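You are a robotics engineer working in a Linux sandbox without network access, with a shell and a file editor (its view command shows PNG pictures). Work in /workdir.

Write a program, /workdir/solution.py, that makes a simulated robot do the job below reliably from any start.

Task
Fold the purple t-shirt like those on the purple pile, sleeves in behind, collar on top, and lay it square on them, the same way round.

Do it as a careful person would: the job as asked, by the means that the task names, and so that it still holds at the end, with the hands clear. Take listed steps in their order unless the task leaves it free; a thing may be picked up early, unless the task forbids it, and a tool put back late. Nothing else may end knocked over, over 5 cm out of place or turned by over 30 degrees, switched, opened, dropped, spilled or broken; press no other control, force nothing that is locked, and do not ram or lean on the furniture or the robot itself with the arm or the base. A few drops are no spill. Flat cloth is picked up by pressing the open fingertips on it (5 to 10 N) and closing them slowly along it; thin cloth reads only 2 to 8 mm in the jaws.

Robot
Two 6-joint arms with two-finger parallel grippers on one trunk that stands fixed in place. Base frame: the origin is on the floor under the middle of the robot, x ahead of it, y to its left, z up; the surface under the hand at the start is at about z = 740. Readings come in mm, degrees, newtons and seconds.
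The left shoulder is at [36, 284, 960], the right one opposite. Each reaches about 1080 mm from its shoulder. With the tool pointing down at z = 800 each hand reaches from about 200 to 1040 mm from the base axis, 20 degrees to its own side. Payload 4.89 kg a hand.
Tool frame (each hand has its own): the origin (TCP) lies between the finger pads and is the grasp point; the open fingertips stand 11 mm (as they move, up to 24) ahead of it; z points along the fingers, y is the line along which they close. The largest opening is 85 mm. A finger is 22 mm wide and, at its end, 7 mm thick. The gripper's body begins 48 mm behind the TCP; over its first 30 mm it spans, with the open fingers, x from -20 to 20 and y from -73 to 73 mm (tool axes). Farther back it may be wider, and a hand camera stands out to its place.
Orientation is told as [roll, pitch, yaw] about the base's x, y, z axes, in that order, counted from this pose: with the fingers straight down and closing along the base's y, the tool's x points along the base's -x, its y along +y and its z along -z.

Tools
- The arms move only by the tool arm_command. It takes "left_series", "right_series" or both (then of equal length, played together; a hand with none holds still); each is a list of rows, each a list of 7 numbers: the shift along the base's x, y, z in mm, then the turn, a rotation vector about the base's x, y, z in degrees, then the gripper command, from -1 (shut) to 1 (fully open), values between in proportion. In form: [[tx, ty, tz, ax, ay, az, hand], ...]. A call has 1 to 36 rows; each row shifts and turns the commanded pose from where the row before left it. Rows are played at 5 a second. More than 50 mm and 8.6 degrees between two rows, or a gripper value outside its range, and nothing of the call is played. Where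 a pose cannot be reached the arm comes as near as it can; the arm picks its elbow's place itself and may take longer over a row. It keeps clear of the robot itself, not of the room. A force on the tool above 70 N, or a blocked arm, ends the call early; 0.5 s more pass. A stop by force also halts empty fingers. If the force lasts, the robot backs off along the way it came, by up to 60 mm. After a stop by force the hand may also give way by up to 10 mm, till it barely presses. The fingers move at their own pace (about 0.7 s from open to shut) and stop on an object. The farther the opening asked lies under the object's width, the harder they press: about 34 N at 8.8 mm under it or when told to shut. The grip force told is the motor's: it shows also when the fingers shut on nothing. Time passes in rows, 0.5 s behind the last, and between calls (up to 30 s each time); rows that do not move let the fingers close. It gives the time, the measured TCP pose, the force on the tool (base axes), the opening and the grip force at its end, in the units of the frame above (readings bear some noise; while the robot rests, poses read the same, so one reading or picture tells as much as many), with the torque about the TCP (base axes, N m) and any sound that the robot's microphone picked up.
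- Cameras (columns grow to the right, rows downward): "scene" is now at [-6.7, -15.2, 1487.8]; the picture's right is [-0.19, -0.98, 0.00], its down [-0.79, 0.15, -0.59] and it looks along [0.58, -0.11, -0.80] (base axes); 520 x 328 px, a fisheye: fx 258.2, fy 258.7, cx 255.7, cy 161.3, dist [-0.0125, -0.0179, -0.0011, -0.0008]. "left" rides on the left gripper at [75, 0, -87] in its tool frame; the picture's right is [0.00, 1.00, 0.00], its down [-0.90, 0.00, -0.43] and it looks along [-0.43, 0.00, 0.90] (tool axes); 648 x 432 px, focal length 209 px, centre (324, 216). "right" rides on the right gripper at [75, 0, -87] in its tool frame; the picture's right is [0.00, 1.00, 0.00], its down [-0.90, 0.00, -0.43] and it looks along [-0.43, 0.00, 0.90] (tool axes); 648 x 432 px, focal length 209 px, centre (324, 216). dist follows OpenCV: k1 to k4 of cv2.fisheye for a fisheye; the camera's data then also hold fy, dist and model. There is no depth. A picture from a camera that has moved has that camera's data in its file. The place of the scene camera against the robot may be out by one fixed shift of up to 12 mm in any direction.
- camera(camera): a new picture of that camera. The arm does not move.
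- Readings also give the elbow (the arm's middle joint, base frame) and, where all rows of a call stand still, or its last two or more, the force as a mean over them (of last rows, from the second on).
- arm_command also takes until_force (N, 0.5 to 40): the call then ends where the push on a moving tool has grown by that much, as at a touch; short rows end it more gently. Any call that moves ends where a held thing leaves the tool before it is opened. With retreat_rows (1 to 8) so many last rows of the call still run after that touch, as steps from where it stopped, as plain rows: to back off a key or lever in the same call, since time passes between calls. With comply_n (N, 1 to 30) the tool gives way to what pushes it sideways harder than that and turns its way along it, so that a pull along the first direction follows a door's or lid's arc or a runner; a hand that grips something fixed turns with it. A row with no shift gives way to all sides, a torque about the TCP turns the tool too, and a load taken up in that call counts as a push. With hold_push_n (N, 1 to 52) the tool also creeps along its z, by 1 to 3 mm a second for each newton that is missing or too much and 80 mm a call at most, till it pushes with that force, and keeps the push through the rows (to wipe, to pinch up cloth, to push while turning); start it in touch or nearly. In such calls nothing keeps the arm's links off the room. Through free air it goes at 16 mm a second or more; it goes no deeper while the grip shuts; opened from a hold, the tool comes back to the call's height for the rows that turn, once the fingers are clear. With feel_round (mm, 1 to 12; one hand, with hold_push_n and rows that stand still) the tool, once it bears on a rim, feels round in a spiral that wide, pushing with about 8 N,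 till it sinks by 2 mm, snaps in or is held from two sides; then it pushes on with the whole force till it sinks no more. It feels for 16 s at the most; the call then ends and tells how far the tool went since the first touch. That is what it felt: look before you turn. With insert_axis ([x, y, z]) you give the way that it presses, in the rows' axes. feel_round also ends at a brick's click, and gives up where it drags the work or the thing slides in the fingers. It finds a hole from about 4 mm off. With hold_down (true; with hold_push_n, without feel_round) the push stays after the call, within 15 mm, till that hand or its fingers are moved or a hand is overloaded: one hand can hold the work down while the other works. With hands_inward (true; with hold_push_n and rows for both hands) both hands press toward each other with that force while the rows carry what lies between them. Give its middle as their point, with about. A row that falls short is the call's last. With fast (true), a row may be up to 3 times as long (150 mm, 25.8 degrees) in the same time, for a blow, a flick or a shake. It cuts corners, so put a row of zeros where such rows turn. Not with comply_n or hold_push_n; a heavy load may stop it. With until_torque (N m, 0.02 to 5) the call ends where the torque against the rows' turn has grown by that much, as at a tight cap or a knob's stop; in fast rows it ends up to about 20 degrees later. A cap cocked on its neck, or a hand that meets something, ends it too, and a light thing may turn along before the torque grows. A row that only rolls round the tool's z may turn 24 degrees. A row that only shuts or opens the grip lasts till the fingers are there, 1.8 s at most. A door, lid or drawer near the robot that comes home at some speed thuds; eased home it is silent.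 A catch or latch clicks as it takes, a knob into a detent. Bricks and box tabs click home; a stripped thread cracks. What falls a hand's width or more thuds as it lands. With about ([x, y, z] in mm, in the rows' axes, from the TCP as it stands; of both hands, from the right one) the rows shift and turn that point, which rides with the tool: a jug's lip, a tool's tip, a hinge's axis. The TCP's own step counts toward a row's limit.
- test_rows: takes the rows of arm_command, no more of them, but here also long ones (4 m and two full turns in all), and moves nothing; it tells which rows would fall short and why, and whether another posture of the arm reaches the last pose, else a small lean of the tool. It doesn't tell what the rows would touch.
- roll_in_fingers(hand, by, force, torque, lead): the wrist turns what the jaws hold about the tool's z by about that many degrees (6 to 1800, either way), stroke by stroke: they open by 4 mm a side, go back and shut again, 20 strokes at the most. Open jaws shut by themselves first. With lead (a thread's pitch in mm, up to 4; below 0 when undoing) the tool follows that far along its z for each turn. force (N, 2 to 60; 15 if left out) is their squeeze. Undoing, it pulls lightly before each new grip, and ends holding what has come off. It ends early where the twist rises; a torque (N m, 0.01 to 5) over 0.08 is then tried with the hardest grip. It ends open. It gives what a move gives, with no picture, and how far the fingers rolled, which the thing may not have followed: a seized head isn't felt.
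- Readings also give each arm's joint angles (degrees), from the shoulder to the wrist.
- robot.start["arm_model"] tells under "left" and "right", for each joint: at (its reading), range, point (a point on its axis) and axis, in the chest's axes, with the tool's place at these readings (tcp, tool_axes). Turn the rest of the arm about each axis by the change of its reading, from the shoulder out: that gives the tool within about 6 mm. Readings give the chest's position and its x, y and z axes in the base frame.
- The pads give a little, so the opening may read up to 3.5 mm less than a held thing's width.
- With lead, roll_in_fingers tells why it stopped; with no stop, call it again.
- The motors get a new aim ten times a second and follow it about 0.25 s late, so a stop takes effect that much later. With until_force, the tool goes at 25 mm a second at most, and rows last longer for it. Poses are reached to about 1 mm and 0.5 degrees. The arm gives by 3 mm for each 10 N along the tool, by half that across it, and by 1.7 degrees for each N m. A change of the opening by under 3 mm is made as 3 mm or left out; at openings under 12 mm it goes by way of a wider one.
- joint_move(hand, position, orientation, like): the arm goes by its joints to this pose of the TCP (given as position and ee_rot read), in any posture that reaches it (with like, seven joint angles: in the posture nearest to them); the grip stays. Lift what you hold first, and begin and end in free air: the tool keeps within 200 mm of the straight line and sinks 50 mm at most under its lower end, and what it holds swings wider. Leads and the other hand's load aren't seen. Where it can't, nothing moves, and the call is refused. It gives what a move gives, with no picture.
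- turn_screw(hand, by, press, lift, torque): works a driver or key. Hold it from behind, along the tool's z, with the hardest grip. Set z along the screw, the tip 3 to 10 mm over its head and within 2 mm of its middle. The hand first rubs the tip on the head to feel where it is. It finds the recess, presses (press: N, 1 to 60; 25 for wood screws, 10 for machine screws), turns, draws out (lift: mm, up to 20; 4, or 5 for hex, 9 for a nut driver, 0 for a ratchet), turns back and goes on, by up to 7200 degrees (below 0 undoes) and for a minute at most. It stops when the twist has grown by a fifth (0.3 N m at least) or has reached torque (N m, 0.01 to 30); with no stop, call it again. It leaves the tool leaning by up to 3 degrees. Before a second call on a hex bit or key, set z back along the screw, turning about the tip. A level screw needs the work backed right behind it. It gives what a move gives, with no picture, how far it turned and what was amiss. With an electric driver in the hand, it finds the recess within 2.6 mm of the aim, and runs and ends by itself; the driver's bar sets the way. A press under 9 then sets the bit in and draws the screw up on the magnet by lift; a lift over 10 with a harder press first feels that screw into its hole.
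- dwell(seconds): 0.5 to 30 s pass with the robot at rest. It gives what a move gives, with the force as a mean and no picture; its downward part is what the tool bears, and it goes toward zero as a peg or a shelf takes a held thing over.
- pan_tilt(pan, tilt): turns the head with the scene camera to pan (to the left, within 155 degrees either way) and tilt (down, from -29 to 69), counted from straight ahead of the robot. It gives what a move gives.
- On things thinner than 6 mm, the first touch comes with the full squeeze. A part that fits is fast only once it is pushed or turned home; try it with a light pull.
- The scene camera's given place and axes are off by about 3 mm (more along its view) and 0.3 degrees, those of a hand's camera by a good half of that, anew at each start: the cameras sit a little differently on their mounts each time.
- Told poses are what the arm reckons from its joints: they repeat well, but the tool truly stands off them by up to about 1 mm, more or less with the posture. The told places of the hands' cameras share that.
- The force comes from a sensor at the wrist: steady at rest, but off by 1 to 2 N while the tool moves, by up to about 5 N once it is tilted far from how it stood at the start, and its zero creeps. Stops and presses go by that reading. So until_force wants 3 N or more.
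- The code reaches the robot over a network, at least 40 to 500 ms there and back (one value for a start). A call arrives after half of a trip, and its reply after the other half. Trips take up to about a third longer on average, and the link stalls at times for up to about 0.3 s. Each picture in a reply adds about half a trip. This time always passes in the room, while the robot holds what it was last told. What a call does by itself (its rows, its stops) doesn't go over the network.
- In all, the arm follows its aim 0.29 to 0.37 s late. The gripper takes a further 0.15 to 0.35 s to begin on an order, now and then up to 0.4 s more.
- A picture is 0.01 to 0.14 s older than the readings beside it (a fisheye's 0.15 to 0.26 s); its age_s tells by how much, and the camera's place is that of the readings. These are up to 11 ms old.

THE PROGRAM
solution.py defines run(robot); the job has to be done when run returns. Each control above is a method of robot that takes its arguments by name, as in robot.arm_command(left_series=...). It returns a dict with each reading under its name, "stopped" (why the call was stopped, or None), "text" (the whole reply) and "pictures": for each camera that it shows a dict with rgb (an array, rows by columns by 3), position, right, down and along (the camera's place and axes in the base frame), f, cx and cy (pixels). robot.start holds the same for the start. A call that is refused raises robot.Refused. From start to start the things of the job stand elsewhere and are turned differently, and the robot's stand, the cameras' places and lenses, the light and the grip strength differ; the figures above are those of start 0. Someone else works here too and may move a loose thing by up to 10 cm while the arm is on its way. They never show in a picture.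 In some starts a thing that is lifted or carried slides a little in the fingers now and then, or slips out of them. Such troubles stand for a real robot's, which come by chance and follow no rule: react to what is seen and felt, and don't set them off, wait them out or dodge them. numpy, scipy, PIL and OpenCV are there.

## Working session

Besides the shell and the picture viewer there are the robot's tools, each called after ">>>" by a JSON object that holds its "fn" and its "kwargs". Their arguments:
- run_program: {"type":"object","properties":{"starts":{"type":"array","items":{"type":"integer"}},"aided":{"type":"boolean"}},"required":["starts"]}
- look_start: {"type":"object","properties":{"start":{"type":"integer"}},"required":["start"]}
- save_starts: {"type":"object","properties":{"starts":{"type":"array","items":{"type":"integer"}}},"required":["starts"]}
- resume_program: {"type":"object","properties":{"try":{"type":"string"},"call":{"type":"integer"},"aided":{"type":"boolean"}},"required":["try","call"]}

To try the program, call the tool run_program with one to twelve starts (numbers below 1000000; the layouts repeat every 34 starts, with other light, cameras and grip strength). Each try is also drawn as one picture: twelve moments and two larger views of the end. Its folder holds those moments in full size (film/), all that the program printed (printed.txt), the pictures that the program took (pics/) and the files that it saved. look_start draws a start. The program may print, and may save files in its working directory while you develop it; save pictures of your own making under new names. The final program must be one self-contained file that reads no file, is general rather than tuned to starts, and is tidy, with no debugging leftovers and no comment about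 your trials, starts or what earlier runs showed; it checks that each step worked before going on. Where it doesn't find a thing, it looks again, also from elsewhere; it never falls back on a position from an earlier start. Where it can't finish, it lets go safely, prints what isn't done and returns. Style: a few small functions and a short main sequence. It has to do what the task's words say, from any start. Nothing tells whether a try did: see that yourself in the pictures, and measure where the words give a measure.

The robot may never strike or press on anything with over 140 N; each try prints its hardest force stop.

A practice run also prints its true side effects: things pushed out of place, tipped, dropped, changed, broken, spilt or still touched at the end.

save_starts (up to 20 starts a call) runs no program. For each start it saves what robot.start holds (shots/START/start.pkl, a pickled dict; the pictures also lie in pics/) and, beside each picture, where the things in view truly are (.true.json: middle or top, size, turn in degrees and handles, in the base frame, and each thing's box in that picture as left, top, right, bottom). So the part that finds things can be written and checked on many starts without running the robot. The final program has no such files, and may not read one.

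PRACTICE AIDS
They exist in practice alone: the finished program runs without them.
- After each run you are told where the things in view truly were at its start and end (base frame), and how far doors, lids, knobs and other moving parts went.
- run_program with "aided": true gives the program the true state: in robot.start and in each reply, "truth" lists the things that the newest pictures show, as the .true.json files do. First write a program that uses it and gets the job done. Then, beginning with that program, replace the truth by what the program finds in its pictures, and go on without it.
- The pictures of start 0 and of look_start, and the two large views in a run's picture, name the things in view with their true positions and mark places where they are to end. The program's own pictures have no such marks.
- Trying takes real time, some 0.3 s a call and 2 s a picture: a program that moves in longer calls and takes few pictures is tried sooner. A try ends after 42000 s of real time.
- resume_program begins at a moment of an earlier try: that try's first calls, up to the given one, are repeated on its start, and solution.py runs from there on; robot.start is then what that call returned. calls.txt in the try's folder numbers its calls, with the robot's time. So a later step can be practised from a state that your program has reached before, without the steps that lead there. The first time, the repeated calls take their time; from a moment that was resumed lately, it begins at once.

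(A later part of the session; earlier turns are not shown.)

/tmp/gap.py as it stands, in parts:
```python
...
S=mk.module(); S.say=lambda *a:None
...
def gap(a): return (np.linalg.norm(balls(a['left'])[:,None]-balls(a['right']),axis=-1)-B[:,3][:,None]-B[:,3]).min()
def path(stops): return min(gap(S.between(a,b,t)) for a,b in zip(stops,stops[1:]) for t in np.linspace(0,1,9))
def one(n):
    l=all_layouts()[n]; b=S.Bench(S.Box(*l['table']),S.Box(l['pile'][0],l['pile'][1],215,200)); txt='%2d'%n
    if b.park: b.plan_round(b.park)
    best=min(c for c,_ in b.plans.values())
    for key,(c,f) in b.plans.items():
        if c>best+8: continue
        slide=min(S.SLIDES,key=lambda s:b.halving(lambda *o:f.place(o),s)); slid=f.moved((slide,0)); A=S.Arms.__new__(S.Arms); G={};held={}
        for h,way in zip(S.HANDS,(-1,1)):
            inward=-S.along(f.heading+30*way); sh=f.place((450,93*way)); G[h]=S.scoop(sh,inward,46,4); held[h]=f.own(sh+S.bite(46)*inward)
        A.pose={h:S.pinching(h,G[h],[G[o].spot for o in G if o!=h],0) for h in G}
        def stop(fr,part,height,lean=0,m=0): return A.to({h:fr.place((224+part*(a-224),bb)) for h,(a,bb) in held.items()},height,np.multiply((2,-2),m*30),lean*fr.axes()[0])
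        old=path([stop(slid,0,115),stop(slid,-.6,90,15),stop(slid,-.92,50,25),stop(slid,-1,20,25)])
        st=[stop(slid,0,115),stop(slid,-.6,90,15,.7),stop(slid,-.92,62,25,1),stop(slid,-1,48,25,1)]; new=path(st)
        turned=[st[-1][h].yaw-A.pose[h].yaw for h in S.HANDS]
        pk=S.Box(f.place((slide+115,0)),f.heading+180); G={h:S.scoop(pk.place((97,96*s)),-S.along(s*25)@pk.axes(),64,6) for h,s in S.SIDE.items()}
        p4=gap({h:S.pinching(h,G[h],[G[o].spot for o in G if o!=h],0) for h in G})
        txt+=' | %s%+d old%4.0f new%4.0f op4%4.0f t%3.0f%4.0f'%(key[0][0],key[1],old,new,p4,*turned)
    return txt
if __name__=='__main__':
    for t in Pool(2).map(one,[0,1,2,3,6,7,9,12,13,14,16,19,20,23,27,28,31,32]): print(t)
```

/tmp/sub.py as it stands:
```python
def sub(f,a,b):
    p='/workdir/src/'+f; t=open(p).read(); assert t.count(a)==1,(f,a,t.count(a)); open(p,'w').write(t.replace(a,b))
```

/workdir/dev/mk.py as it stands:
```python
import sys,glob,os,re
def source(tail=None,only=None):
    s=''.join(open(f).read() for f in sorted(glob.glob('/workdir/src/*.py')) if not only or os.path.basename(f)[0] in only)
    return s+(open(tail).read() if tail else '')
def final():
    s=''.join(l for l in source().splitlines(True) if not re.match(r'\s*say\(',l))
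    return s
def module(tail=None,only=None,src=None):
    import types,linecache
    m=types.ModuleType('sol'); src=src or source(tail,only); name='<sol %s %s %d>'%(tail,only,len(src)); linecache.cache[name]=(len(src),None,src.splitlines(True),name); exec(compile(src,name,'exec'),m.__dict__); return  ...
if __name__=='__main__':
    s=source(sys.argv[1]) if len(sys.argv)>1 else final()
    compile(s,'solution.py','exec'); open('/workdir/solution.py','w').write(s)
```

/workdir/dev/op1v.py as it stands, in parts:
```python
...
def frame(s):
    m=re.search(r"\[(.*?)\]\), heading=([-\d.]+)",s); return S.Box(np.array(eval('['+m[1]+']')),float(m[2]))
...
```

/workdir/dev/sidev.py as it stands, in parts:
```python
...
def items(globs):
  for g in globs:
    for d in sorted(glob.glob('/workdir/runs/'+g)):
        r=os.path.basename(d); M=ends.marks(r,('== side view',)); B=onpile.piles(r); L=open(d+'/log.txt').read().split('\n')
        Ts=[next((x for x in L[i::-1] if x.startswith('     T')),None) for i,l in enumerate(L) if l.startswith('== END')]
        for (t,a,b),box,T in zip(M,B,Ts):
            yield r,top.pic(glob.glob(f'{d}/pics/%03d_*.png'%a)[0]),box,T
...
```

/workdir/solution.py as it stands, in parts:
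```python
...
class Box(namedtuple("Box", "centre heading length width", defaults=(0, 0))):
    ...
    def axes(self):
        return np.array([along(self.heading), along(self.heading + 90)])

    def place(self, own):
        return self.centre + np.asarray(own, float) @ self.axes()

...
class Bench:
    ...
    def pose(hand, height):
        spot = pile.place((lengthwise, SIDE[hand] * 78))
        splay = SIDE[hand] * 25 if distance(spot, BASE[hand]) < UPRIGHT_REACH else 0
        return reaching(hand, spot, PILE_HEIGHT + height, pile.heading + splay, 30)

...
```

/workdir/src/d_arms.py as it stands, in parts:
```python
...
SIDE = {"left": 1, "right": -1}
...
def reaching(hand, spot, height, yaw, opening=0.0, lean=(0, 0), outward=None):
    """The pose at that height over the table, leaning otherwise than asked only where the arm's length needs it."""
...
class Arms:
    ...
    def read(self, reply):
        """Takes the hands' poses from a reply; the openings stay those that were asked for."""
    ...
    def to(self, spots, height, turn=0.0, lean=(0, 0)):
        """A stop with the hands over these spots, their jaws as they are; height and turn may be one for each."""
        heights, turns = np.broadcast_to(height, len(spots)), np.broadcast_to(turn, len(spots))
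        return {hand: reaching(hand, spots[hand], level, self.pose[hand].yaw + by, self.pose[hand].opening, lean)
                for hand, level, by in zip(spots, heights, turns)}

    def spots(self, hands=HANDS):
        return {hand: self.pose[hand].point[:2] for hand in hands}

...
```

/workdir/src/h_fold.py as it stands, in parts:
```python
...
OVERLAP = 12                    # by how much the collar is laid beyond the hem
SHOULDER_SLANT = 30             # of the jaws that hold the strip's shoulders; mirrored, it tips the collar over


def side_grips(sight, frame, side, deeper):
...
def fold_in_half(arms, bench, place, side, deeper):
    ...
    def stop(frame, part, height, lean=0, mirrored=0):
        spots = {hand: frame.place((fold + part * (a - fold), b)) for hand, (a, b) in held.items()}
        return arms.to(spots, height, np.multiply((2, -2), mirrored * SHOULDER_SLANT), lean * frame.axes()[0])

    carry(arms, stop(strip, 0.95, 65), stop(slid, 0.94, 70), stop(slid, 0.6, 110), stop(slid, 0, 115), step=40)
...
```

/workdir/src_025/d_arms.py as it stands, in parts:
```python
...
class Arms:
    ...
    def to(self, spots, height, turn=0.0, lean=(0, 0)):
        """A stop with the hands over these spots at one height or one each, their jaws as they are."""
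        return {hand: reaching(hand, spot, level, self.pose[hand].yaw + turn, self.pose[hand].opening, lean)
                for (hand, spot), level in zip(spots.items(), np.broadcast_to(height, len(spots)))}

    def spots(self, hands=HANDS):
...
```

```bash
cd /workdir; python3 - <<'EOF'
exec(open('/tmp/sub.py').read())
sub('d_arms.py','''        """A stop with the hands over these spots, their jaws as they are; height and turn may be one for each."""
        heights, turns = np.broadcast_to(height, len(spots)), np.broadcast_to(turn, len(spots))
        return {hand: reaching(hand, spots[hand], level, self.pose[hand].yaw + by, self.pose[hand].opening, lean)
                for hand, level, by in zip(spots, heights, turns)}
''','''        """A stop with the hands over these spots at one height or one each, their jaws as they are."""
        return {hand: reaching(hand, spot, level, self.pose[hand].yaw + turn, self.pose[hand].opening, lean)
                for (hand, spot), level in zip(spots.items(), np.broadcast_to(height, len(spots)))}
''')
sub('h_fold.py','''        spots = {hand: frame.place((fold + part * (a - fold), b)) for hand, (a, b) in held.items()}
        return arms.to(spots, height, np.multiply((2, -2), mirrored * SHOULDER_SLANT), lean * frame.axes()[0])
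''','''        poses = {}
        for hand, (a, b) in held.items():
            spot, turn = frame.place((fold + part * (a - fold), b)), 2 * mirrored * SHOULDER_SLANT * SIDE[hand]
            poses |= arms.to({hand: spot}, height, turn, (lean, SPLAY * SIDE[hand]) @ frame.axes())
        return poses
''')
sub('h_fold.py','''mirrored, it tips the collar over
''','''mirrored, it tips the collar over
SPLAY = 7                       # by how much those hands lean apart, so that a camera can pass between them
''')
t=open('/tmp/gap.py').read()
t=t.replace("        old=path(","""        def stop2(fr,part,height,lean=0,m=0): return {h:A.to({h:fr.place((224+part*(a-224),bb))},height,60*m*S.SIDE[h],(lean,7*S.SIDE[h])@fr.axes())[h] for h,(a,bb) in held.items()}
        old=path(""").replace("st=[stop(slid,0,115),stop(slid,-.6,90,15,.7),stop(slid,-.92,62,25,1),stop(slid,-1,48,25,1)]","st=[stop2(slid,0,115),stop2(slid,-.6,90,15,.7),stop2(slid,-.92,62,25,1),stop2(slid,-1,48,25,1)]").replace("[0,1,2,3,6,7,9,12,13,14,16,19,20,23,27,28,31,32]","[6,9,19,28]")
open('/tmp/gap.py','w').write(t)
EOF
python3 /tmp/gap.py; python3 dev/mk.py; awk 'length>120' solution.py; python3 -m pyflakes solution.py 2>&1 | head; diff dev/sol_025.py solution.py; (time python3 /tmp/smoke.py) 2>&1 | tail -20
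```

```text
python3.13: No module named pyflakes
598c598
<         return np.interp(self.reply["clock"], [0.75 * PATIENCE, PATIENCE], [1, 1.6])
---
>         return np.interp(self.reply["clock"], [0.8 * PATIENCE, PATIENCE], [1, 1.6])
691,692c691,692
<         self.home, self.dock = pile, next((box for box in shifted if pile_strain(box) < 4), pile)
<         self.park, cramp = None, self.plan_round(pile)
---
>         self.home, self.dock, self.park = pile, next((box for box in shifted if pile_strain(box) < 4), pile), None
>         cramp = self.plan_round(pile)
721a722,725
>     def near_edge(self, *spots):
>         """The cost of letting go of the cloth over the spots, from where it might slide off the table."""
>         return sum(np.maximum(self.table.outside(spot) + 40, 0) for spot in spots)
> 
787c791
<         half, start = width / 2, hang.depth + 10
---
>         half, start, lane = width / 2, hang.depth + 10, self.lane(self.park or self.pile)
793,794c797,798
<                     + self.cover(at, (0, min(hang.depth, 460)), (-half - hang.margin, half + hang.margin))
<                     + np.minimum(self.next_strain(hang, at, side), 12))
---
>                     + self.cover(at, (0, min(hang.depth, 460)), (-half - hang.margin, half + hang.margin), lane)
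>                     + self.near_edge(*middle, *last) + np.minimum(self.next_strain(hang, at, side), 12))
970a975,976
> WIDEST = 620                # no two points of the shirt are so far apart
> NARROW = 200                # the hands' distance when the shirt cannot be laid out taut
1008c1014
<     return cramp + drawback + 1.2 * bench.hangs[-4:].count(hang) + abs(swing(spots_of(grips))) / 300
---
>     return cramp + drawback + 1.2 * bench.hangs[-8:].count(hang) + abs(swing(spots_of(grips))) / 300
1026c1032
< def hang_up(arms, bench, height, lift=150, widest=620):
---
> def hang_up(arms, bench, height, lift=150, widest=WIDEST):
1048a1055,1057
>     one_hand_empty, no_room = width > WIDEST - 40, plans[side][0] > 40
>     if width > NARROW and (one_hand_empty or no_room):
>         return lay_out(arms, bench, BY_ANY, NARROW)
1102a1112,1113
> SHOULDER_SLANT = 30             # of the jaws that hold the strip's shoulders; mirrored, it tips the collar over
> SPLAY = 7                       # by how much those hands lean apart, so that a camera can pass between them
1226c1237
<     inward = -along(strip.heading + 30 * way)
---
>     inward = -along(strip.heading + SHOULDER_SLANT * way)
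1252,1254c1263,1268
<     def stop(frame, part, height, lean=0):
<         spots = {hand: frame.place((fold + part * (a - fold), b)) for hand, (a, b) in held.items()}
<         return arms.to(spots, height, 0, lean * frame.axes()[0])
---
>     def stop(frame, part, height, lean=0, mirrored=0):
>         poses = {}
>         for hand, (a, b) in held.items():
>             spot, turn = frame.place((fold + part * (a - fold), b)), 2 * mirrored * SHOULDER_SLANT * SIDE[hand]
>             poses |= arms.to({hand: spot}, height, turn, (lean, SPLAY * SIDE[hand]) @ frame.axes())
>         return poses
1258c1272
<     carry(arms, stop(hem, -0.6, 90, 15), stop(hem, -0.92, 50, 25), stop(hem, -1, 20, 25), step=40)
---
>     carry(arms, stop(hem, -0.6, 90, 15, 0.7), stop(hem, -0.92, 62, 25, 1), stop(hem, -1, 48, 25, 1), step=40)
1290c1304
<     if distance(goal.centre, bench.pile.centre) <= 25 or (bench.lane(goal).outside(bench.loose) <= 30).any():
---
>     if distance(goal.centre, bench.pile.centre) <= 25 or (bench.lane(goal).outside(bench.loose) <= 20).any():
1304c1318
< def faults_of(sight, box, leeway):
---
> def faults_of(sight, box, leeway=1.0):
1309c1323
<     sizes = {"its collar is out of place": max(abs(box.length / 2 - moon[0] - 168) / 20, abs(moon[1]) / 30),
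---
>     sizes = {"its collar is out of place": max(abs(box.length / 2 - moon[0] - 166) / 22, abs(moon[1]) / 30),
1315a1330,1336
> def over_packet(packet, held, part, rise, level=0.0):
>     """The hands' spots and heights, that part of the way to the fold and so many lengths of the packet up."""
>     own = np.array([held[hand] for hand in HANDS])
>     lengths = packet.length / 2 + own[:, 0]
>     return dict(zip(HANDS, packet.place(own - np.outer(lengths, (part, 0))))), level + rise * lengths
> 
> 
1325,1327c1346,1349
<     depth = packet.length / 2 + np.mean([own[0] for own in held.values()])
<     carry(arms, *(arms.to({hand: packet.place(own - (part * depth, 0)) for hand, own in held.items()}, rise * depth)
<                   for part, rise in ((0.15, 0.6), (0.7, 1.05), (0.85, 1.5))), step=30)
---
>     for hand in HANDS:  # jaws that reach no other way than crosswise hold the packet shorter
>         held[hand][0] -= 24 * max(0.9 - abs(along(arms.pose[hand].yaw + 90) @ packet.axes()[0]), 0)
>     lifting = ((0.15, 0.6), (0.7, 1.05), (0.85, 1.5))
>     carry(arms, *(arms.to(*over_packet(packet, held, part, rise)) for part, rise in lifting), step=30)
1333,1336c1355,1357
<     pile, depth = bench.pile, packet.length / 2 + np.mean([own[0] for own in held.values()])
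<     stops = [arms.to({hand: pile.place(own - (8 + part * depth, 0)) for hand, own in held.items()},
<                      PILE_HEIGHT + 16 + rise * depth, wrap(pile.heading - packet.heading), -lean * pile.axes()[0])
<              for part, rise, lean in LAYING]
---
>     goal = Box(bench.pile.place((-8, 0)), bench.pile.heading, *packet[2:])
>     stops = [arms.to(*over_packet(goal, held, part, rise, PILE_HEIGHT + 16), wrap(goal.heading - packet.heading),
>                      -lean * goal.axes()[0]) for part, rise, lean in LAYING]
1390,1391c1411,1412
<     faults = faults_of(sight, Box(pile.centre, pile.heading, *PILE_SIZE), arms.leeway())
<     if height_on_pile(arms, pile) > THICKEST * arms.leeway():
---
>     faults = faults_of(sight, Box(pile.centre, pile.heading, *PILE_SIZE))
>     if height_on_pile(arms, pile) > THICKEST:
the shirt is not folded square
Trying again at 98 s: the shirt lies on the pile, but its collar is out of place and a part sticks out and it is bunched up
False
Trying again at 98 s: x
[579.50368178 202.05981008]
2 123.3399999999926 [(44.2, 'hands collide -0'), (54.4, 'hands collide -0'), (82.9, 'hands collide -17'), (87.9, 'hands collide -17')]
Trying again at 95 s: the shirt lies on the pile, but its print is not on top and it is bunched up
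False
Trying again at 95 s: x
the cloth slipped
[564.50368178 125.05981008]
0 142.63999999999916 [(63.6, 'pulling hard right 7'), (78.9, 'hands collide -17'), (83.9, 'hands collide -17'), (106.1, 'missed pinch left'), (116.0, 'missed pinch left'), (121.4, 'missed pinch left'), (127.1, 'missed pinch left')]

real	4m34.164s
user	7m7.779s
sys	0m1.511s
multiprocessing.pool.RemoteTraceback: 
"""
Traceback (most recent call last):
  File "/tmp/gap.py", line 24, in one
    old=path([stop(slid,0,115),stop(slid,-.6,90,15),stop(slid,-.92,50,25),stop(slid,-1,20,25)])
  File "/tmp/gap.py", line 11, in path
    def path(stops): return min(gap(S.between(a,b,t)) for a,b in zip(stops,stops[1:]) for t in np.linspace(0,1,9))
                            ~~~^^^^^^^^^^^^^^^^^^^^^^^^^^^^^^^^^^^^^^^^^^^^^^^^^^^^^^^^^^^^^^^^^^^^^^^^^^^^^^^^^^^
  File "/tmp/gap.py", line 11, in <genexpr>
    def path(stops): return min(gap(S.between(a,b,t)) for a,b in zip(stops,stops[1:]) for t in np.linspace(0,1,9))
                                ~~~^^^^^^^^^^^^^^^^^^
  File "/tmp/gap.py", line 10, in gap
    def gap(a): return (np.linalg.norm(balls(a['left'])[:,None]-balls(a['right']),axis=-1)-B[:,3][:,None]-B[:,3]).min()
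                                       ~~~~~^^^^^^^^^^^
  File "/tmp/gap.py", line 9, in balls
    r=p.rotation(); return p.tcp()+r.apply(B[:,:3]*(-1,1,-1))
                                   ~~~~~~~^^^^^^^^^^^^^^^^^^^
  File "scipy/spatial/transform/_rotation.pyx", line 2588, in scipy.spatial.transform._rotation.Rotation.apply
ValueError: Expected equal numbers of rotations and vectors , or a single rotation, or a single vector, got 2 rotations and 13 vectors.
"""

The above exception was the direct cause of the following exception:

Traceback (most recent call last):
  File "/tmp/gap.py", line 32, in <module>
    for t in Pool(2).map(one,[6,9,19,28]): print(t)
             ~~~~~~~~~~~^^^^^^^^^^^^^^^^^
ValueError: Expected equal numbers of rotations and vectors , or a single rotation, or a single vector, got 2 rotations and 13 vectors.
```

```bash
cd /workdir; ls; wc solution.py; cmp solution.py dev/sol_025.py; ls dev
```

```text
dev
keep
mock
pics
runs
shots
solution.py
src
src_024
src_025
start0
 1496  9547 76546 solution.py
solution.py dev/sol_025.py differ: byte 29050, line 598
cal.py
cal2.py
cal3.py
cyc.py
dog.py
dry.py
e1.py
e2.py
e3.py
e4.py
e5.py
e6.py
e7.py
ends.py
fin.py
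fits.py
hm.py
ideal.py
layouts.pkl
layouts.py
ld.py
lg.sh
lib.py
looks.py
marks.py
mk.py
mont.py
old
onpile.py
op1v.py
op2.py
op3.py
op3v.py
op4.py
ov.py
ov2.py
ov3.py
piles.py
pinches.py
plans.py
replay.py
rows.py
seq.py
sidev.py
sol_008.py
sol_012.py
sol_013.py
sol_016.py
sol_017.py
sol_018.py
sol_021.py
sol_022.py
sol_023.py
sol_024.py
sol_025.py
sol_pre_tidy.py
speed.py
starts.py
story.py
sub.py
tail.py
top.py
zoom.py
zz.py
```

```bash
cd /workdir; python3 dev/mk.py; cp solution.py dev/sol_033.py; rm -rf src_033; cp -r src src_033; python3 -c "import ast;ast.parse(open('solution.py').read())"; grep -n "open(\|imwrite\|truth\|say(" solution.py | head; sed -n '/^def run/,$p' solution.py
```

```text
def run(robot):
    arms, bench = Arms(robot), None
    try:
        bench = survey(arms)
        do_job(arms, bench)
    except GiveUp as reason:
        print("Not done:", reason)
    if bench:
        push_pile(arms, bench, bench.home)
        if distance(bench.pile.centre, bench.home.centre) > 45:
            print("Not done: the pile is not back in its place")
    stand_back(arms)
```

>>> {"fn": "run_program", "kwargs": {"starts": [412,413,414,415,416,417,418,419,420,421,422,423]}}

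```text
start 412: the program ran to its end; ended at 347 s after 139 calls; force stops 0; side effects: none; picture: runs/033_start412/film.png
truly, at the start (base frame, mm): purple t-shirt middle [476.0, 45.0, 766.0], its own corners (two of the hem, then the upper outer ends) [[382.0, 81.0, 742.0], [513.0, -21.0, 742.0], [529.0, 2.0, 756.0], [444.0, 116.0, 741.0]], the middle of its top edge [590.0, -6.0, 748.0], 20% lying open; folded purple t-shirt middle [482.0, -256.0, 771.0], turned -71.0 degrees; folded purple t-shirt middle [491.0, -243.0, 750.0], turned -74.0 degrees
truly, at the end (base frame, mm): purple t-shirt middle [480.0, -259.0, 793.0], its own corners (two of the hem, then the upper outer ends) [[567.0, -190.0, 796.0], [594.0, -285.0, 791.0], [484.0, -238.0, 786.0], [520.0, -287.0, 793.0]], the middle of its top edge [591.0, -231.0, 785.0], 28% lying open
Trying again at 198 s: the cloth slipped, or a hand was stopped

start 413: the program ran to its end; ended at 217 s after 92 calls; force stops 0; side effects: none; picture: runs/033_start413/film.png
truly, at the start (base frame, mm): purple t-shirt middle [498.0, 50.0, 766.0], its own corners (two of the hem, then the upper outer ends) [[411.0, 100.0, 742.0], [525.0, -21.0, 742.0], [544.0, -1.0, 756.0], [478.0, 125.0, 741.0]], the middle of its top edge [603.0, -18.0, 748.0], 20% lying open; folded purple t-shirt middle [550.0, -241.0, 771.0], turned -91.0 degrees; folded purple t-shirt middle [559.0, -239.0, 750.0], turned -94.0 degrees
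truly, at the end (base frame, mm): purple t-shirt middle [535.0, -249.0, 794.0], its own corners (two of the hem, then the upper outer ends) [[642.0, -185.0, 794.0], [612.0, -297.0, 791.0], [515.0, -242.0, 788.0], [554.0, -269.0, 786.0]], the middle of its top edge [650.0, -268.0, 783.0], 29% lying open

start 414: the program ran to its end; ended at 346 s after 133 calls; force stops 0; side effects: none; picture: runs/033_start414/film.png
truly, at the start (base frame, mm): purple t-shirt middle [797.0, 40.0, 766.0], its own corners (two of the hem, then the upper outer ends) [[806.0, 140.0, 742.0], [744.0, -14.0, 742.0], [770.0, -23.0, 756.0], [857.0, 90.0, 741.0]], the middle of its top edge [780.0, -84.0, 748.0], 20% lying open; folded purple t-shirt middle [610.0, -174.0, 771.0], turned -138.0 degrees; folded purple t-shirt middle [617.0, -180.0, 750.0], turned -141.0 degrees
truly, at the end (base frame, mm): purple t-shirt middle [605.0, -153.0, 795.0], its own corners (two of the hem, then the upper outer ends) [[712.0, -200.0, 783.0], [585.0, -281.0, 783.0], [582.0, -177.0, 795.0], [599.0, -199.0, 799.0]], the middle of its top edge [687.0, -227.0, 784.0], 27% lying open
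Trying again at 119 s: the cloth slipped, or a hand was stopped

start 415: the program ran to its end; ended at 209 s after 80 calls; force stops 0; side effects: none; picture: runs/033_start415/film.png
truly, at the start (base frame, mm): purple t-shirt middle [630.0, 43.0, 766.0], its own corners (two of the hem, then the upper outer ends) [[568.0, 122.0, 742.0], [629.0, -32.0, 742.0], [654.0, -20.0, 756.0], [640.0, 121.0, 741.0]], the middle of its top edge [703.0, -58.0, 748.0], 20% lying open; folded purple t-shirt middle [681.0, -274.0, 771.0], turned -93.0 degrees; folded purple t-shirt middle [690.0, -274.0, 750.0], turned -96.0 degrees
truly, at the end (base frame, mm): purple t-shirt middle [667.0, -282.0, 794.0], its own corners (two of the hem, then the upper outer ends) [[783.0, -214.0, 796.0], [737.0, -337.0, 791.0], [722.0, -252.0, 793.0], [675.0, -312.0, 797.0]], the middle of its top edge [781.0, -288.0, 783.0], 27% lying open

start 416: the program ran to its end; ended at 1144 s after 466 calls; force stops 0; side effects: none; picture: runs/033_start416/film.png
truly, at the start (base frame, mm): purple t-shirt middle [492.0, 39.0, 766.0], its own corners (two of the hem, then the upper outer ends) [[402.0, 85.0, 742.0], [522.0, -30.0, 742.0], [540.0, -9.0, 756.0], [468.0, 114.0, 741.0]], the middle of its top edge [600.0, -23.0, 748.0], 20% lying open; folded purple t-shirt middle [490.0, -215.0, 771.0], turned -81.0 degrees; folded purple t-shirt middle [501.0, -203.0, 750.0], turned -83.0 degrees
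truly, at the end (base frame, mm): purple t-shirt middle [485.0, -212.0, 793.0], its own corners (two of the hem, then the upper outer ends) [[541.0, -134.0, 796.0], [575.0, -254.0, 785.0], [514.0, -194.0, 796.0], [495.0, -225.0, 791.0]], the middle of its top edge [601.0, -179.0, 782.0], 29% lying open
Trying again at 225 s: the shirt lies on the pile, but it is bunched up
Trying again at 497 s: the shirt lies on the pile, but it is bunched up
Trying again at 590 s: the open side does not lie flat
Trying again at 772 s: the shirt lies on the pile, but a part sticks out
Trying again at 956 s: the open side does not lie flat

start 417: the program ran to its end; ended at 938 s after 361 calls; force stops 0; side effects: none; picture: runs/033_start417/film.png
truly, at the start (base frame, mm): purple t-shirt middle [463.0, 122.0, 766.0], its own corners (two of the hem, then the upper outer ends) [[369.0, 157.0, 742.0], [502.0, 57.0, 742.0], [517.0, 80.0, 756.0], [431.0, 194.0, 741.0]], the middle of its top edge [579.0, 74.0, 748.0], 20% lying open; folded purple t-shirt middle [548.0, -152.0, 771.0], turned -75.0 degrees; folded purple t-shirt middle [558.0, -139.0, 750.0], turned -77.0 degrees
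truly, at the end (base frame, mm): purple t-shirt middle [540.0, -145.0, 793.0], its own corners (two of the hem, then the upper outer ends) [[630.0, -89.0, 790.0], [636.0, -210.0, 793.0], [555.0, -147.0, 786.0], [562.0, -166.0, 791.0]], the middle of its top edge [661.0, -128.0, 783.0], 30% lying open
Trying again at 214 s: the shirt lies on the pile, but it is bunched up
Trying again at 413 s: the shirt lies on the pile, but a part sticks out
Trying again at 609 s: the shirt lies on the pile, but it is bunched up
Trying again at 632 s: the cloth slipped, or a hand was stopped

start 418: the program ran to its end; ended at 191 s after 80 calls; force stops 0; side effects: none; picture: runs/033_start418/film.png
truly, at the start (base frame, mm): purple t-shirt middle [480.0, 88.0, 766.0], its own corners (two of the hem, then the upper outer ends) [[419.0, 168.0, 742.0], [477.0, 12.0, 742.0], [502.0, 24.0, 756.0], [491.0, 165.0, 741.0]], the middle of its top edge [551.0, -15.0, 748.0], 20% lying open; folded purple t-shirt middle [448.0, -210.0, 771.0], turned -74.0 degrees; folded purple t-shirt middle [458.0, -197.0, 750.0], turned -76.0 degrees
truly, at the end (base frame, mm): purple t-shirt middle [444.0, -210.0, 794.0], its own corners (two of the hem, then the upper outer ends) [[535.0, -144.0, 783.0], [549.0, -238.0, 793.0], [432.0, -195.0, 794.0], [487.0, -232.0, 803.0]], the middle of its top edge [547.0, -193.0, 783.0], 28% lying open

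start 419: the program ran to its end; ended at 256 s after 102 calls; force stops 0; side effects: none; picture: runs/033_start419/film.png
truly, at the start (base frame, mm): purple t-shirt middle [553.0, 52.0, 766.0], its own corners (two of the hem, then the upper outer ends) [[459.0, 88.0, 742.0], [590.0, -14.0, 742.0], [606.0, 9.0, 756.0], [521.0, 124.0, 741.0]], the middle of its top edge [667.0, 2.0, 748.0], 20% lying open; folded purple t-shirt middle [498.0, -263.0, 771.0], turned -79.0 degrees; folded purple t-shirt middle [509.0, -250.0, 750.0], turned -82.0 degrees
truly, at the end (base frame, mm): purple t-shirt middle [493.0, -255.0, 793.0], its own corners (two of the hem, then the upper outer ends) [[595.0, -211.0, 783.0], [594.0, -327.0, 787.0], [511.0, -236.0, 786.0], [531.0, -269.0, 796.0]], the middle of its top edge [609.0, -245.0, 787.0], 29% lying open

start 420: the program ran to its end; ended at 1343 s after 558 calls; force stops 0; side effects: none; picture: runs/033_start420/film.png
truly, at the start (base frame, mm): purple t-shirt middle [616.0, 68.0, 766.0], its own corners (two of the hem, then the upper outer ends) [[544.0, 138.0, 742.0], [625.0, -7.0, 742.0], [648.0, 8.0, 756.0], [615.0, 147.0, 741.0]], the middle of its top edge [702.0, -23.0, 748.0], 20% lying open; folded purple t-shirt middle [721.0, -194.0, 771.0], turned -86.0 degrees; folded purple t-shirt middle [733.0, -187.0, 750.0], turned -88.0 degrees
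truly, at the end (base frame, mm): purple t-shirt middle [711.0, -204.0, 794.0], its own corners (two of the hem, then the upper outer ends) [[816.0, -160.0, 790.0], [798.0, -249.0, 788.0], [746.0, -187.0, 796.0], [726.0, -227.0, 787.0]], the middle of its top edge [829.0, -199.0, 783.0], 29% lying open
Trying again at 187 s: the shirt lies on the pile, but a part sticks out and it is bunched up
Trying again at 385 s: the shirt lies on the pile, but a part sticks out
Trying again at 458 s: a pinch missed the cloth
Trying again at 479 s: the cloth slipped, or a hand was stopped
Trying again at 636 s: the shirt is not folded square
Trying again at 715 s: the cloth slipped, or a hand was stopped
Trying again at 886 s: the shirt lies on the pile, but it is bunched up
Trying again at 1048 s: the shirt lies on the pile, but a part sticks out and it is bunched up

start 421: the program ran to its end; ended at 320 s after 120 calls; force stops 0; side effects: none; picture: runs/033_start421/film.png
truly, at the start (base frame, mm): purple t-shirt middle [751.0, 63.0, 766.0], its own corners (two of the hem, then the upper outer ends) [[686.0, 139.0, 742.0], [753.0, -13.0, 742.0], [777.0, 0.0, 756.0], [757.0, 141.0, 741.0]], the middle of its top edge [828.0, -36.0, 748.0], 20% lying open; folded purple t-shirt middle [461.0, -62.0, 771.0], turned -134.0 degrees; folded purple t-shirt middle [470.0, -65.0, 750.0], turned -137.0 degrees
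truly, at the end (base frame, mm): purple t-shirt middle [457.0, -56.0, 793.0], its own corners (two of the hem, then the upper outer ends) [[567.0, -86.0, 789.0], [481.0, -159.0, 791.0], [490.0, -72.0, 786.0], [461.0, -93.0, 793.0]], the middle of its top edge [541.0, -143.0, 783.0], 29% lying open

start 422: the program ran to its end; ended at 376 s after 149 calls; force stops 0; side effects: none; picture: runs/033_start422/film.png
truly, at the start (base frame, mm): purple t-shirt middle [708.0, -169.0, 766.0], its own corners (two of the hem, then the upper outer ends) [[640.0, -95.0, 742.0], [712.0, -245.0, 742.0], [736.0, -231.0, 756.0], [711.0, -91.0, 741.0]], the middle of its top edge [788.0, -265.0, 748.0], 20% lying open; folded purple t-shirt middle [784.0, -458.0, 771.0], turned -95.0 degrees; folded purple t-shirt middle [793.0, -459.0, 750.0], turned -97.0 degrees
truly, at the end (base frame, mm): purple t-shirt middle [775.0, -442.0, 793.0], its own corners (two of the hem, then the upper outer ends) [[890.0, -405.0, 790.0], [832.0, -566.0, 783.0], [801.0, -432.0, 787.0], [795.0, -471.0, 790.0]], the middle of its top edge [875.0, -453.0, 783.0], 29% lying open

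start 423: the program ran to its end; ended at 198 s after 80 calls; force stops 0; side effects: none; picture: runs/033_start423/film.png
truly, at the start (base frame, mm): purple t-shirt middle [626.0, 40.0, 766.0], its own corners (two of the hem, then the upper outer ends) [[530.0, 70.0, 742.0], [668.0, -23.0, 742.0], [681.0, 1.0, 756.0], [590.0, 109.0, 741.0]], the middle of its top edge [743.0, -3.0, 748.0], 20% lying open; folded purple t-shirt middle [505.0, -250.0, 771.0], turned -86.0 degrees; folded purple t-shirt middle [516.0, -243.0, 750.0], turned -89.0 degrees
truly, at the end (base frame, mm): purple t-shirt middle [482.0, -241.0, 796.0], its own corners (two of the hem, then the upper outer ends) [[588.0, -207.0, 783.0], [426.0, -156.0, 777.0], [493.0, -319.0, 782.0], [499.0, -275.0, 782.0]], the middle of its top edge [608.0, -253.0, 783.0], 28% lying open
```

```bash
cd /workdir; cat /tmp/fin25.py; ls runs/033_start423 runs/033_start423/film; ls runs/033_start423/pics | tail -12
```

```text
import sys,glob,os; sys.path[:0]=['/workdir/dev','/workdir']
import top,numpy as np,cv2,solution as S
from onpile import view
np.set_printoptions(suppress=True,precision=0)
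T={400:(447,-252,-103,438,-254,544,-302),401:(573,-173,-96,563,-173,686,-222),402:(585,-243,-143,599,-220,606,-334),403:(399,-122,-92,387,-125,493,-140),404:(499,-325,-83,493,-320,613,-312),405:(655,-340,-95,650,-338,764,-359),406:(441,-491,-127,437,-481,510,-556),407:(536,-251,-86,529,-258,647,-247),408:(500,-315,-76,495,-315,618,-300),410:(473,-192,-86,464,-187,581,-190),411:None}
ts=[];ss=[]
for n,t in T.items():
    d=f'runs/025_start{n}/pics'; num=lambda f:int(os.path.basename(f).split('_')[0])
    Ls=sorted(glob.glob(d+'/*_left.png'),key=num); a=Ls[-2]; side=Ls[-1]; b=d+'/%03d_right.png'%(num(a)+1)
    before=max((f for f in glob.glob(d+'/*_right.png') if num(f)<num(a)),key=num); pp=top.pic(before)
    pile=S.find_pile(pp,np.array(pp['position'][:2]),250)
    pa,pb=top.pic(a),top.pic(b)
    s=S.sight_of([pa,pb],type('B',(),dict(pile=pile,table=S.Box(pile.centre,0,900,900))),pile.centre,53,on_pile=True); box=s.box(pile.heading,*S.PACKET_SIZE)
    p=top.pic(side); way=S.unit(np.array(p['along'][:2])); h,o=np.mgrid[0:100,-150:150:2]
    prof=np.minimum.accumulate(S.morph(S.is_purple(S.sample(p,np.dstack([pile.centre+o[...,None]*S.across(way),781+h]))),cv2.MORPH_CLOSE,8)).sum(0)
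    print(n,'size %.0f x %.0f'%box[2:],'off',pile.own(box.centre),'turn %.0f'%S.wrap(box.heading-pile.heading),'sticks out %.0f'%box.outside(s.outline).max(),'beyond pile %.0f'%S.Box(pile.centre,pile.heading,*S.PILE_SIZE).outside(s.outline).max(),'height %.0f'%np.percentile(prof,95),'true nape',S.Box(np.array(t[:2]),t[2]+90).own(t[5:]) if t else '')
    for f in (a,b):
        v=view(f,pile,792,330); cv2.putText(v,str(n),(4,16),0,0.6,(0,0,0),2); ts.append(v)
top.sheet(ts,6)
runs/033_start423:
calls.txt
film
film.png
pics
printed.txt
solution.py

runs/033_start423/film:
00_0s.png
01_7s.png
02_32s.png
03_39s.png
04_58s.png
05_64s.png
06_89s.png
07_104s.png
08_128s.png
09_147s.png
10_180s.png
11_198s.png
075_left.json
075_left.png
076_right.json
076_right.png
078_right.json
078_right.png
096_left.json
096_left.png
097_right.json
097_right.png
100_left.json
100_left.png
```

```bash
cd /workdir; rm -f /tmp/m.png; sed -e 's/^T=.*/T={412:(482,-256,-71,480,-259,591,-231),413:(550,-241,-91,535,-249,650,-268),414:(610,-174,-138,605,-153,687,-227),415:(681,-274,-93,667,-282,781,-288),416:(490,-215,-81,485,-212,601,-179),417:(548,-152,-75,540,-145,661,-128),418:(448,-210,-74,444,-210,547,-193),419:(498,-263,-79,493,-255,609,-245),420:(721,-194,-86,711,-204,829,-199),421:(461,-62,-134,457,-56,541,-143),422:(784,-458,-95,775,-442,875,-453),423:(505,-250,-86,482,-241,608,-253)}/' -e 's/025_start/033_start/' /tmp/fin25.py > /tmp/fin33.py; python3 /tmp/fin33.py
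```

```text
412 size 229 x 221 off [0. 2.] turn 2 sticks out 9 beyond pile 9 height 36 true nape [111. -12.]
413 size 232 x 237 off [-10.  -1.] turn 1 sticks out 4 beyond pile 16 height 41 true nape [100. -25.]
414 size 233 x 220 off [-3.  5.] turn 1 sticks out 5 beyond pile 13 height 41 true nape [91. 22.]Traceback (most recent call last):
  File "/tmp/fin33.py", line 12, in <module>
    pa,pb=top.pic(a),top.pic(b)
                     ~~~~~~~^^^
  File "/workdir/dev/top.py", line 6, in pic
    d=json.load(open(f[:-4]+'.json')); d['rgb']=np.array(Image.open(f).convert('RGB')); return d
                ~~~~^^^^^^^^^^^^^^^^
FileNotFoundError: [Errno 2] No such file or directory: 'runs/033_start415/pics/100_right.json'
```

View /tmp/m.png

```text
The path /tmp/m.png does not exist. Please provide a valid path.
```

```bash
cd /workdir; for n in $(seq 412 423); do echo $n $(ls runs/033_start$n/pics/*.png | xargs -n1 basename | sort -n | tail -7); done
```

```text
412 139_right.png 145_left.png 146_right.png 148_right.png 165_left.png 166_right.png 168_left.png
413 084_right.png 090_left.png 091_right.png 093_right.png 112_left.png 113_right.png 115_left.png
414 128_right.png 131_right.png 138_right.png 141_right.png 158_left.png 159_right.png 161_left.png
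415 071_right.png 077_left.png 078_right.png 081_right.png 099_left.png 101_right.png 103_left.png
416 479_right.png 484_left.png 485_right.png 487_right.png 503_left.png 504_right.png 506_left.png
417 371_right.png 377_left.png 378_right.png 380_right.png 395_left.png 396_right.png 399_left.png
418 068_right.png 074_left.png 075_right.png 078_right.png 096_left.png 097_right.png 100_left.png
419 095_right.png 101_left.png 102_right.png 104_right.png 122_left.png 123_right.png 126_left.png
420 574_right.png 579_left.png 580_right.png 582_right.png 597_left.png 598_right.png 601_left.png
421 114_right.png 117_right.png 124_right.png 127_right.png 144_left.png 145_right.png 147_left.png
422 146_right.png 148_left.png 153_right.png 159_right.png 166_right.png 172_right.png 179_right.png
423 069_right.png 075_left.png 076_right.png 078_right.png 096_left.png 097_right.png 100_left.png
```

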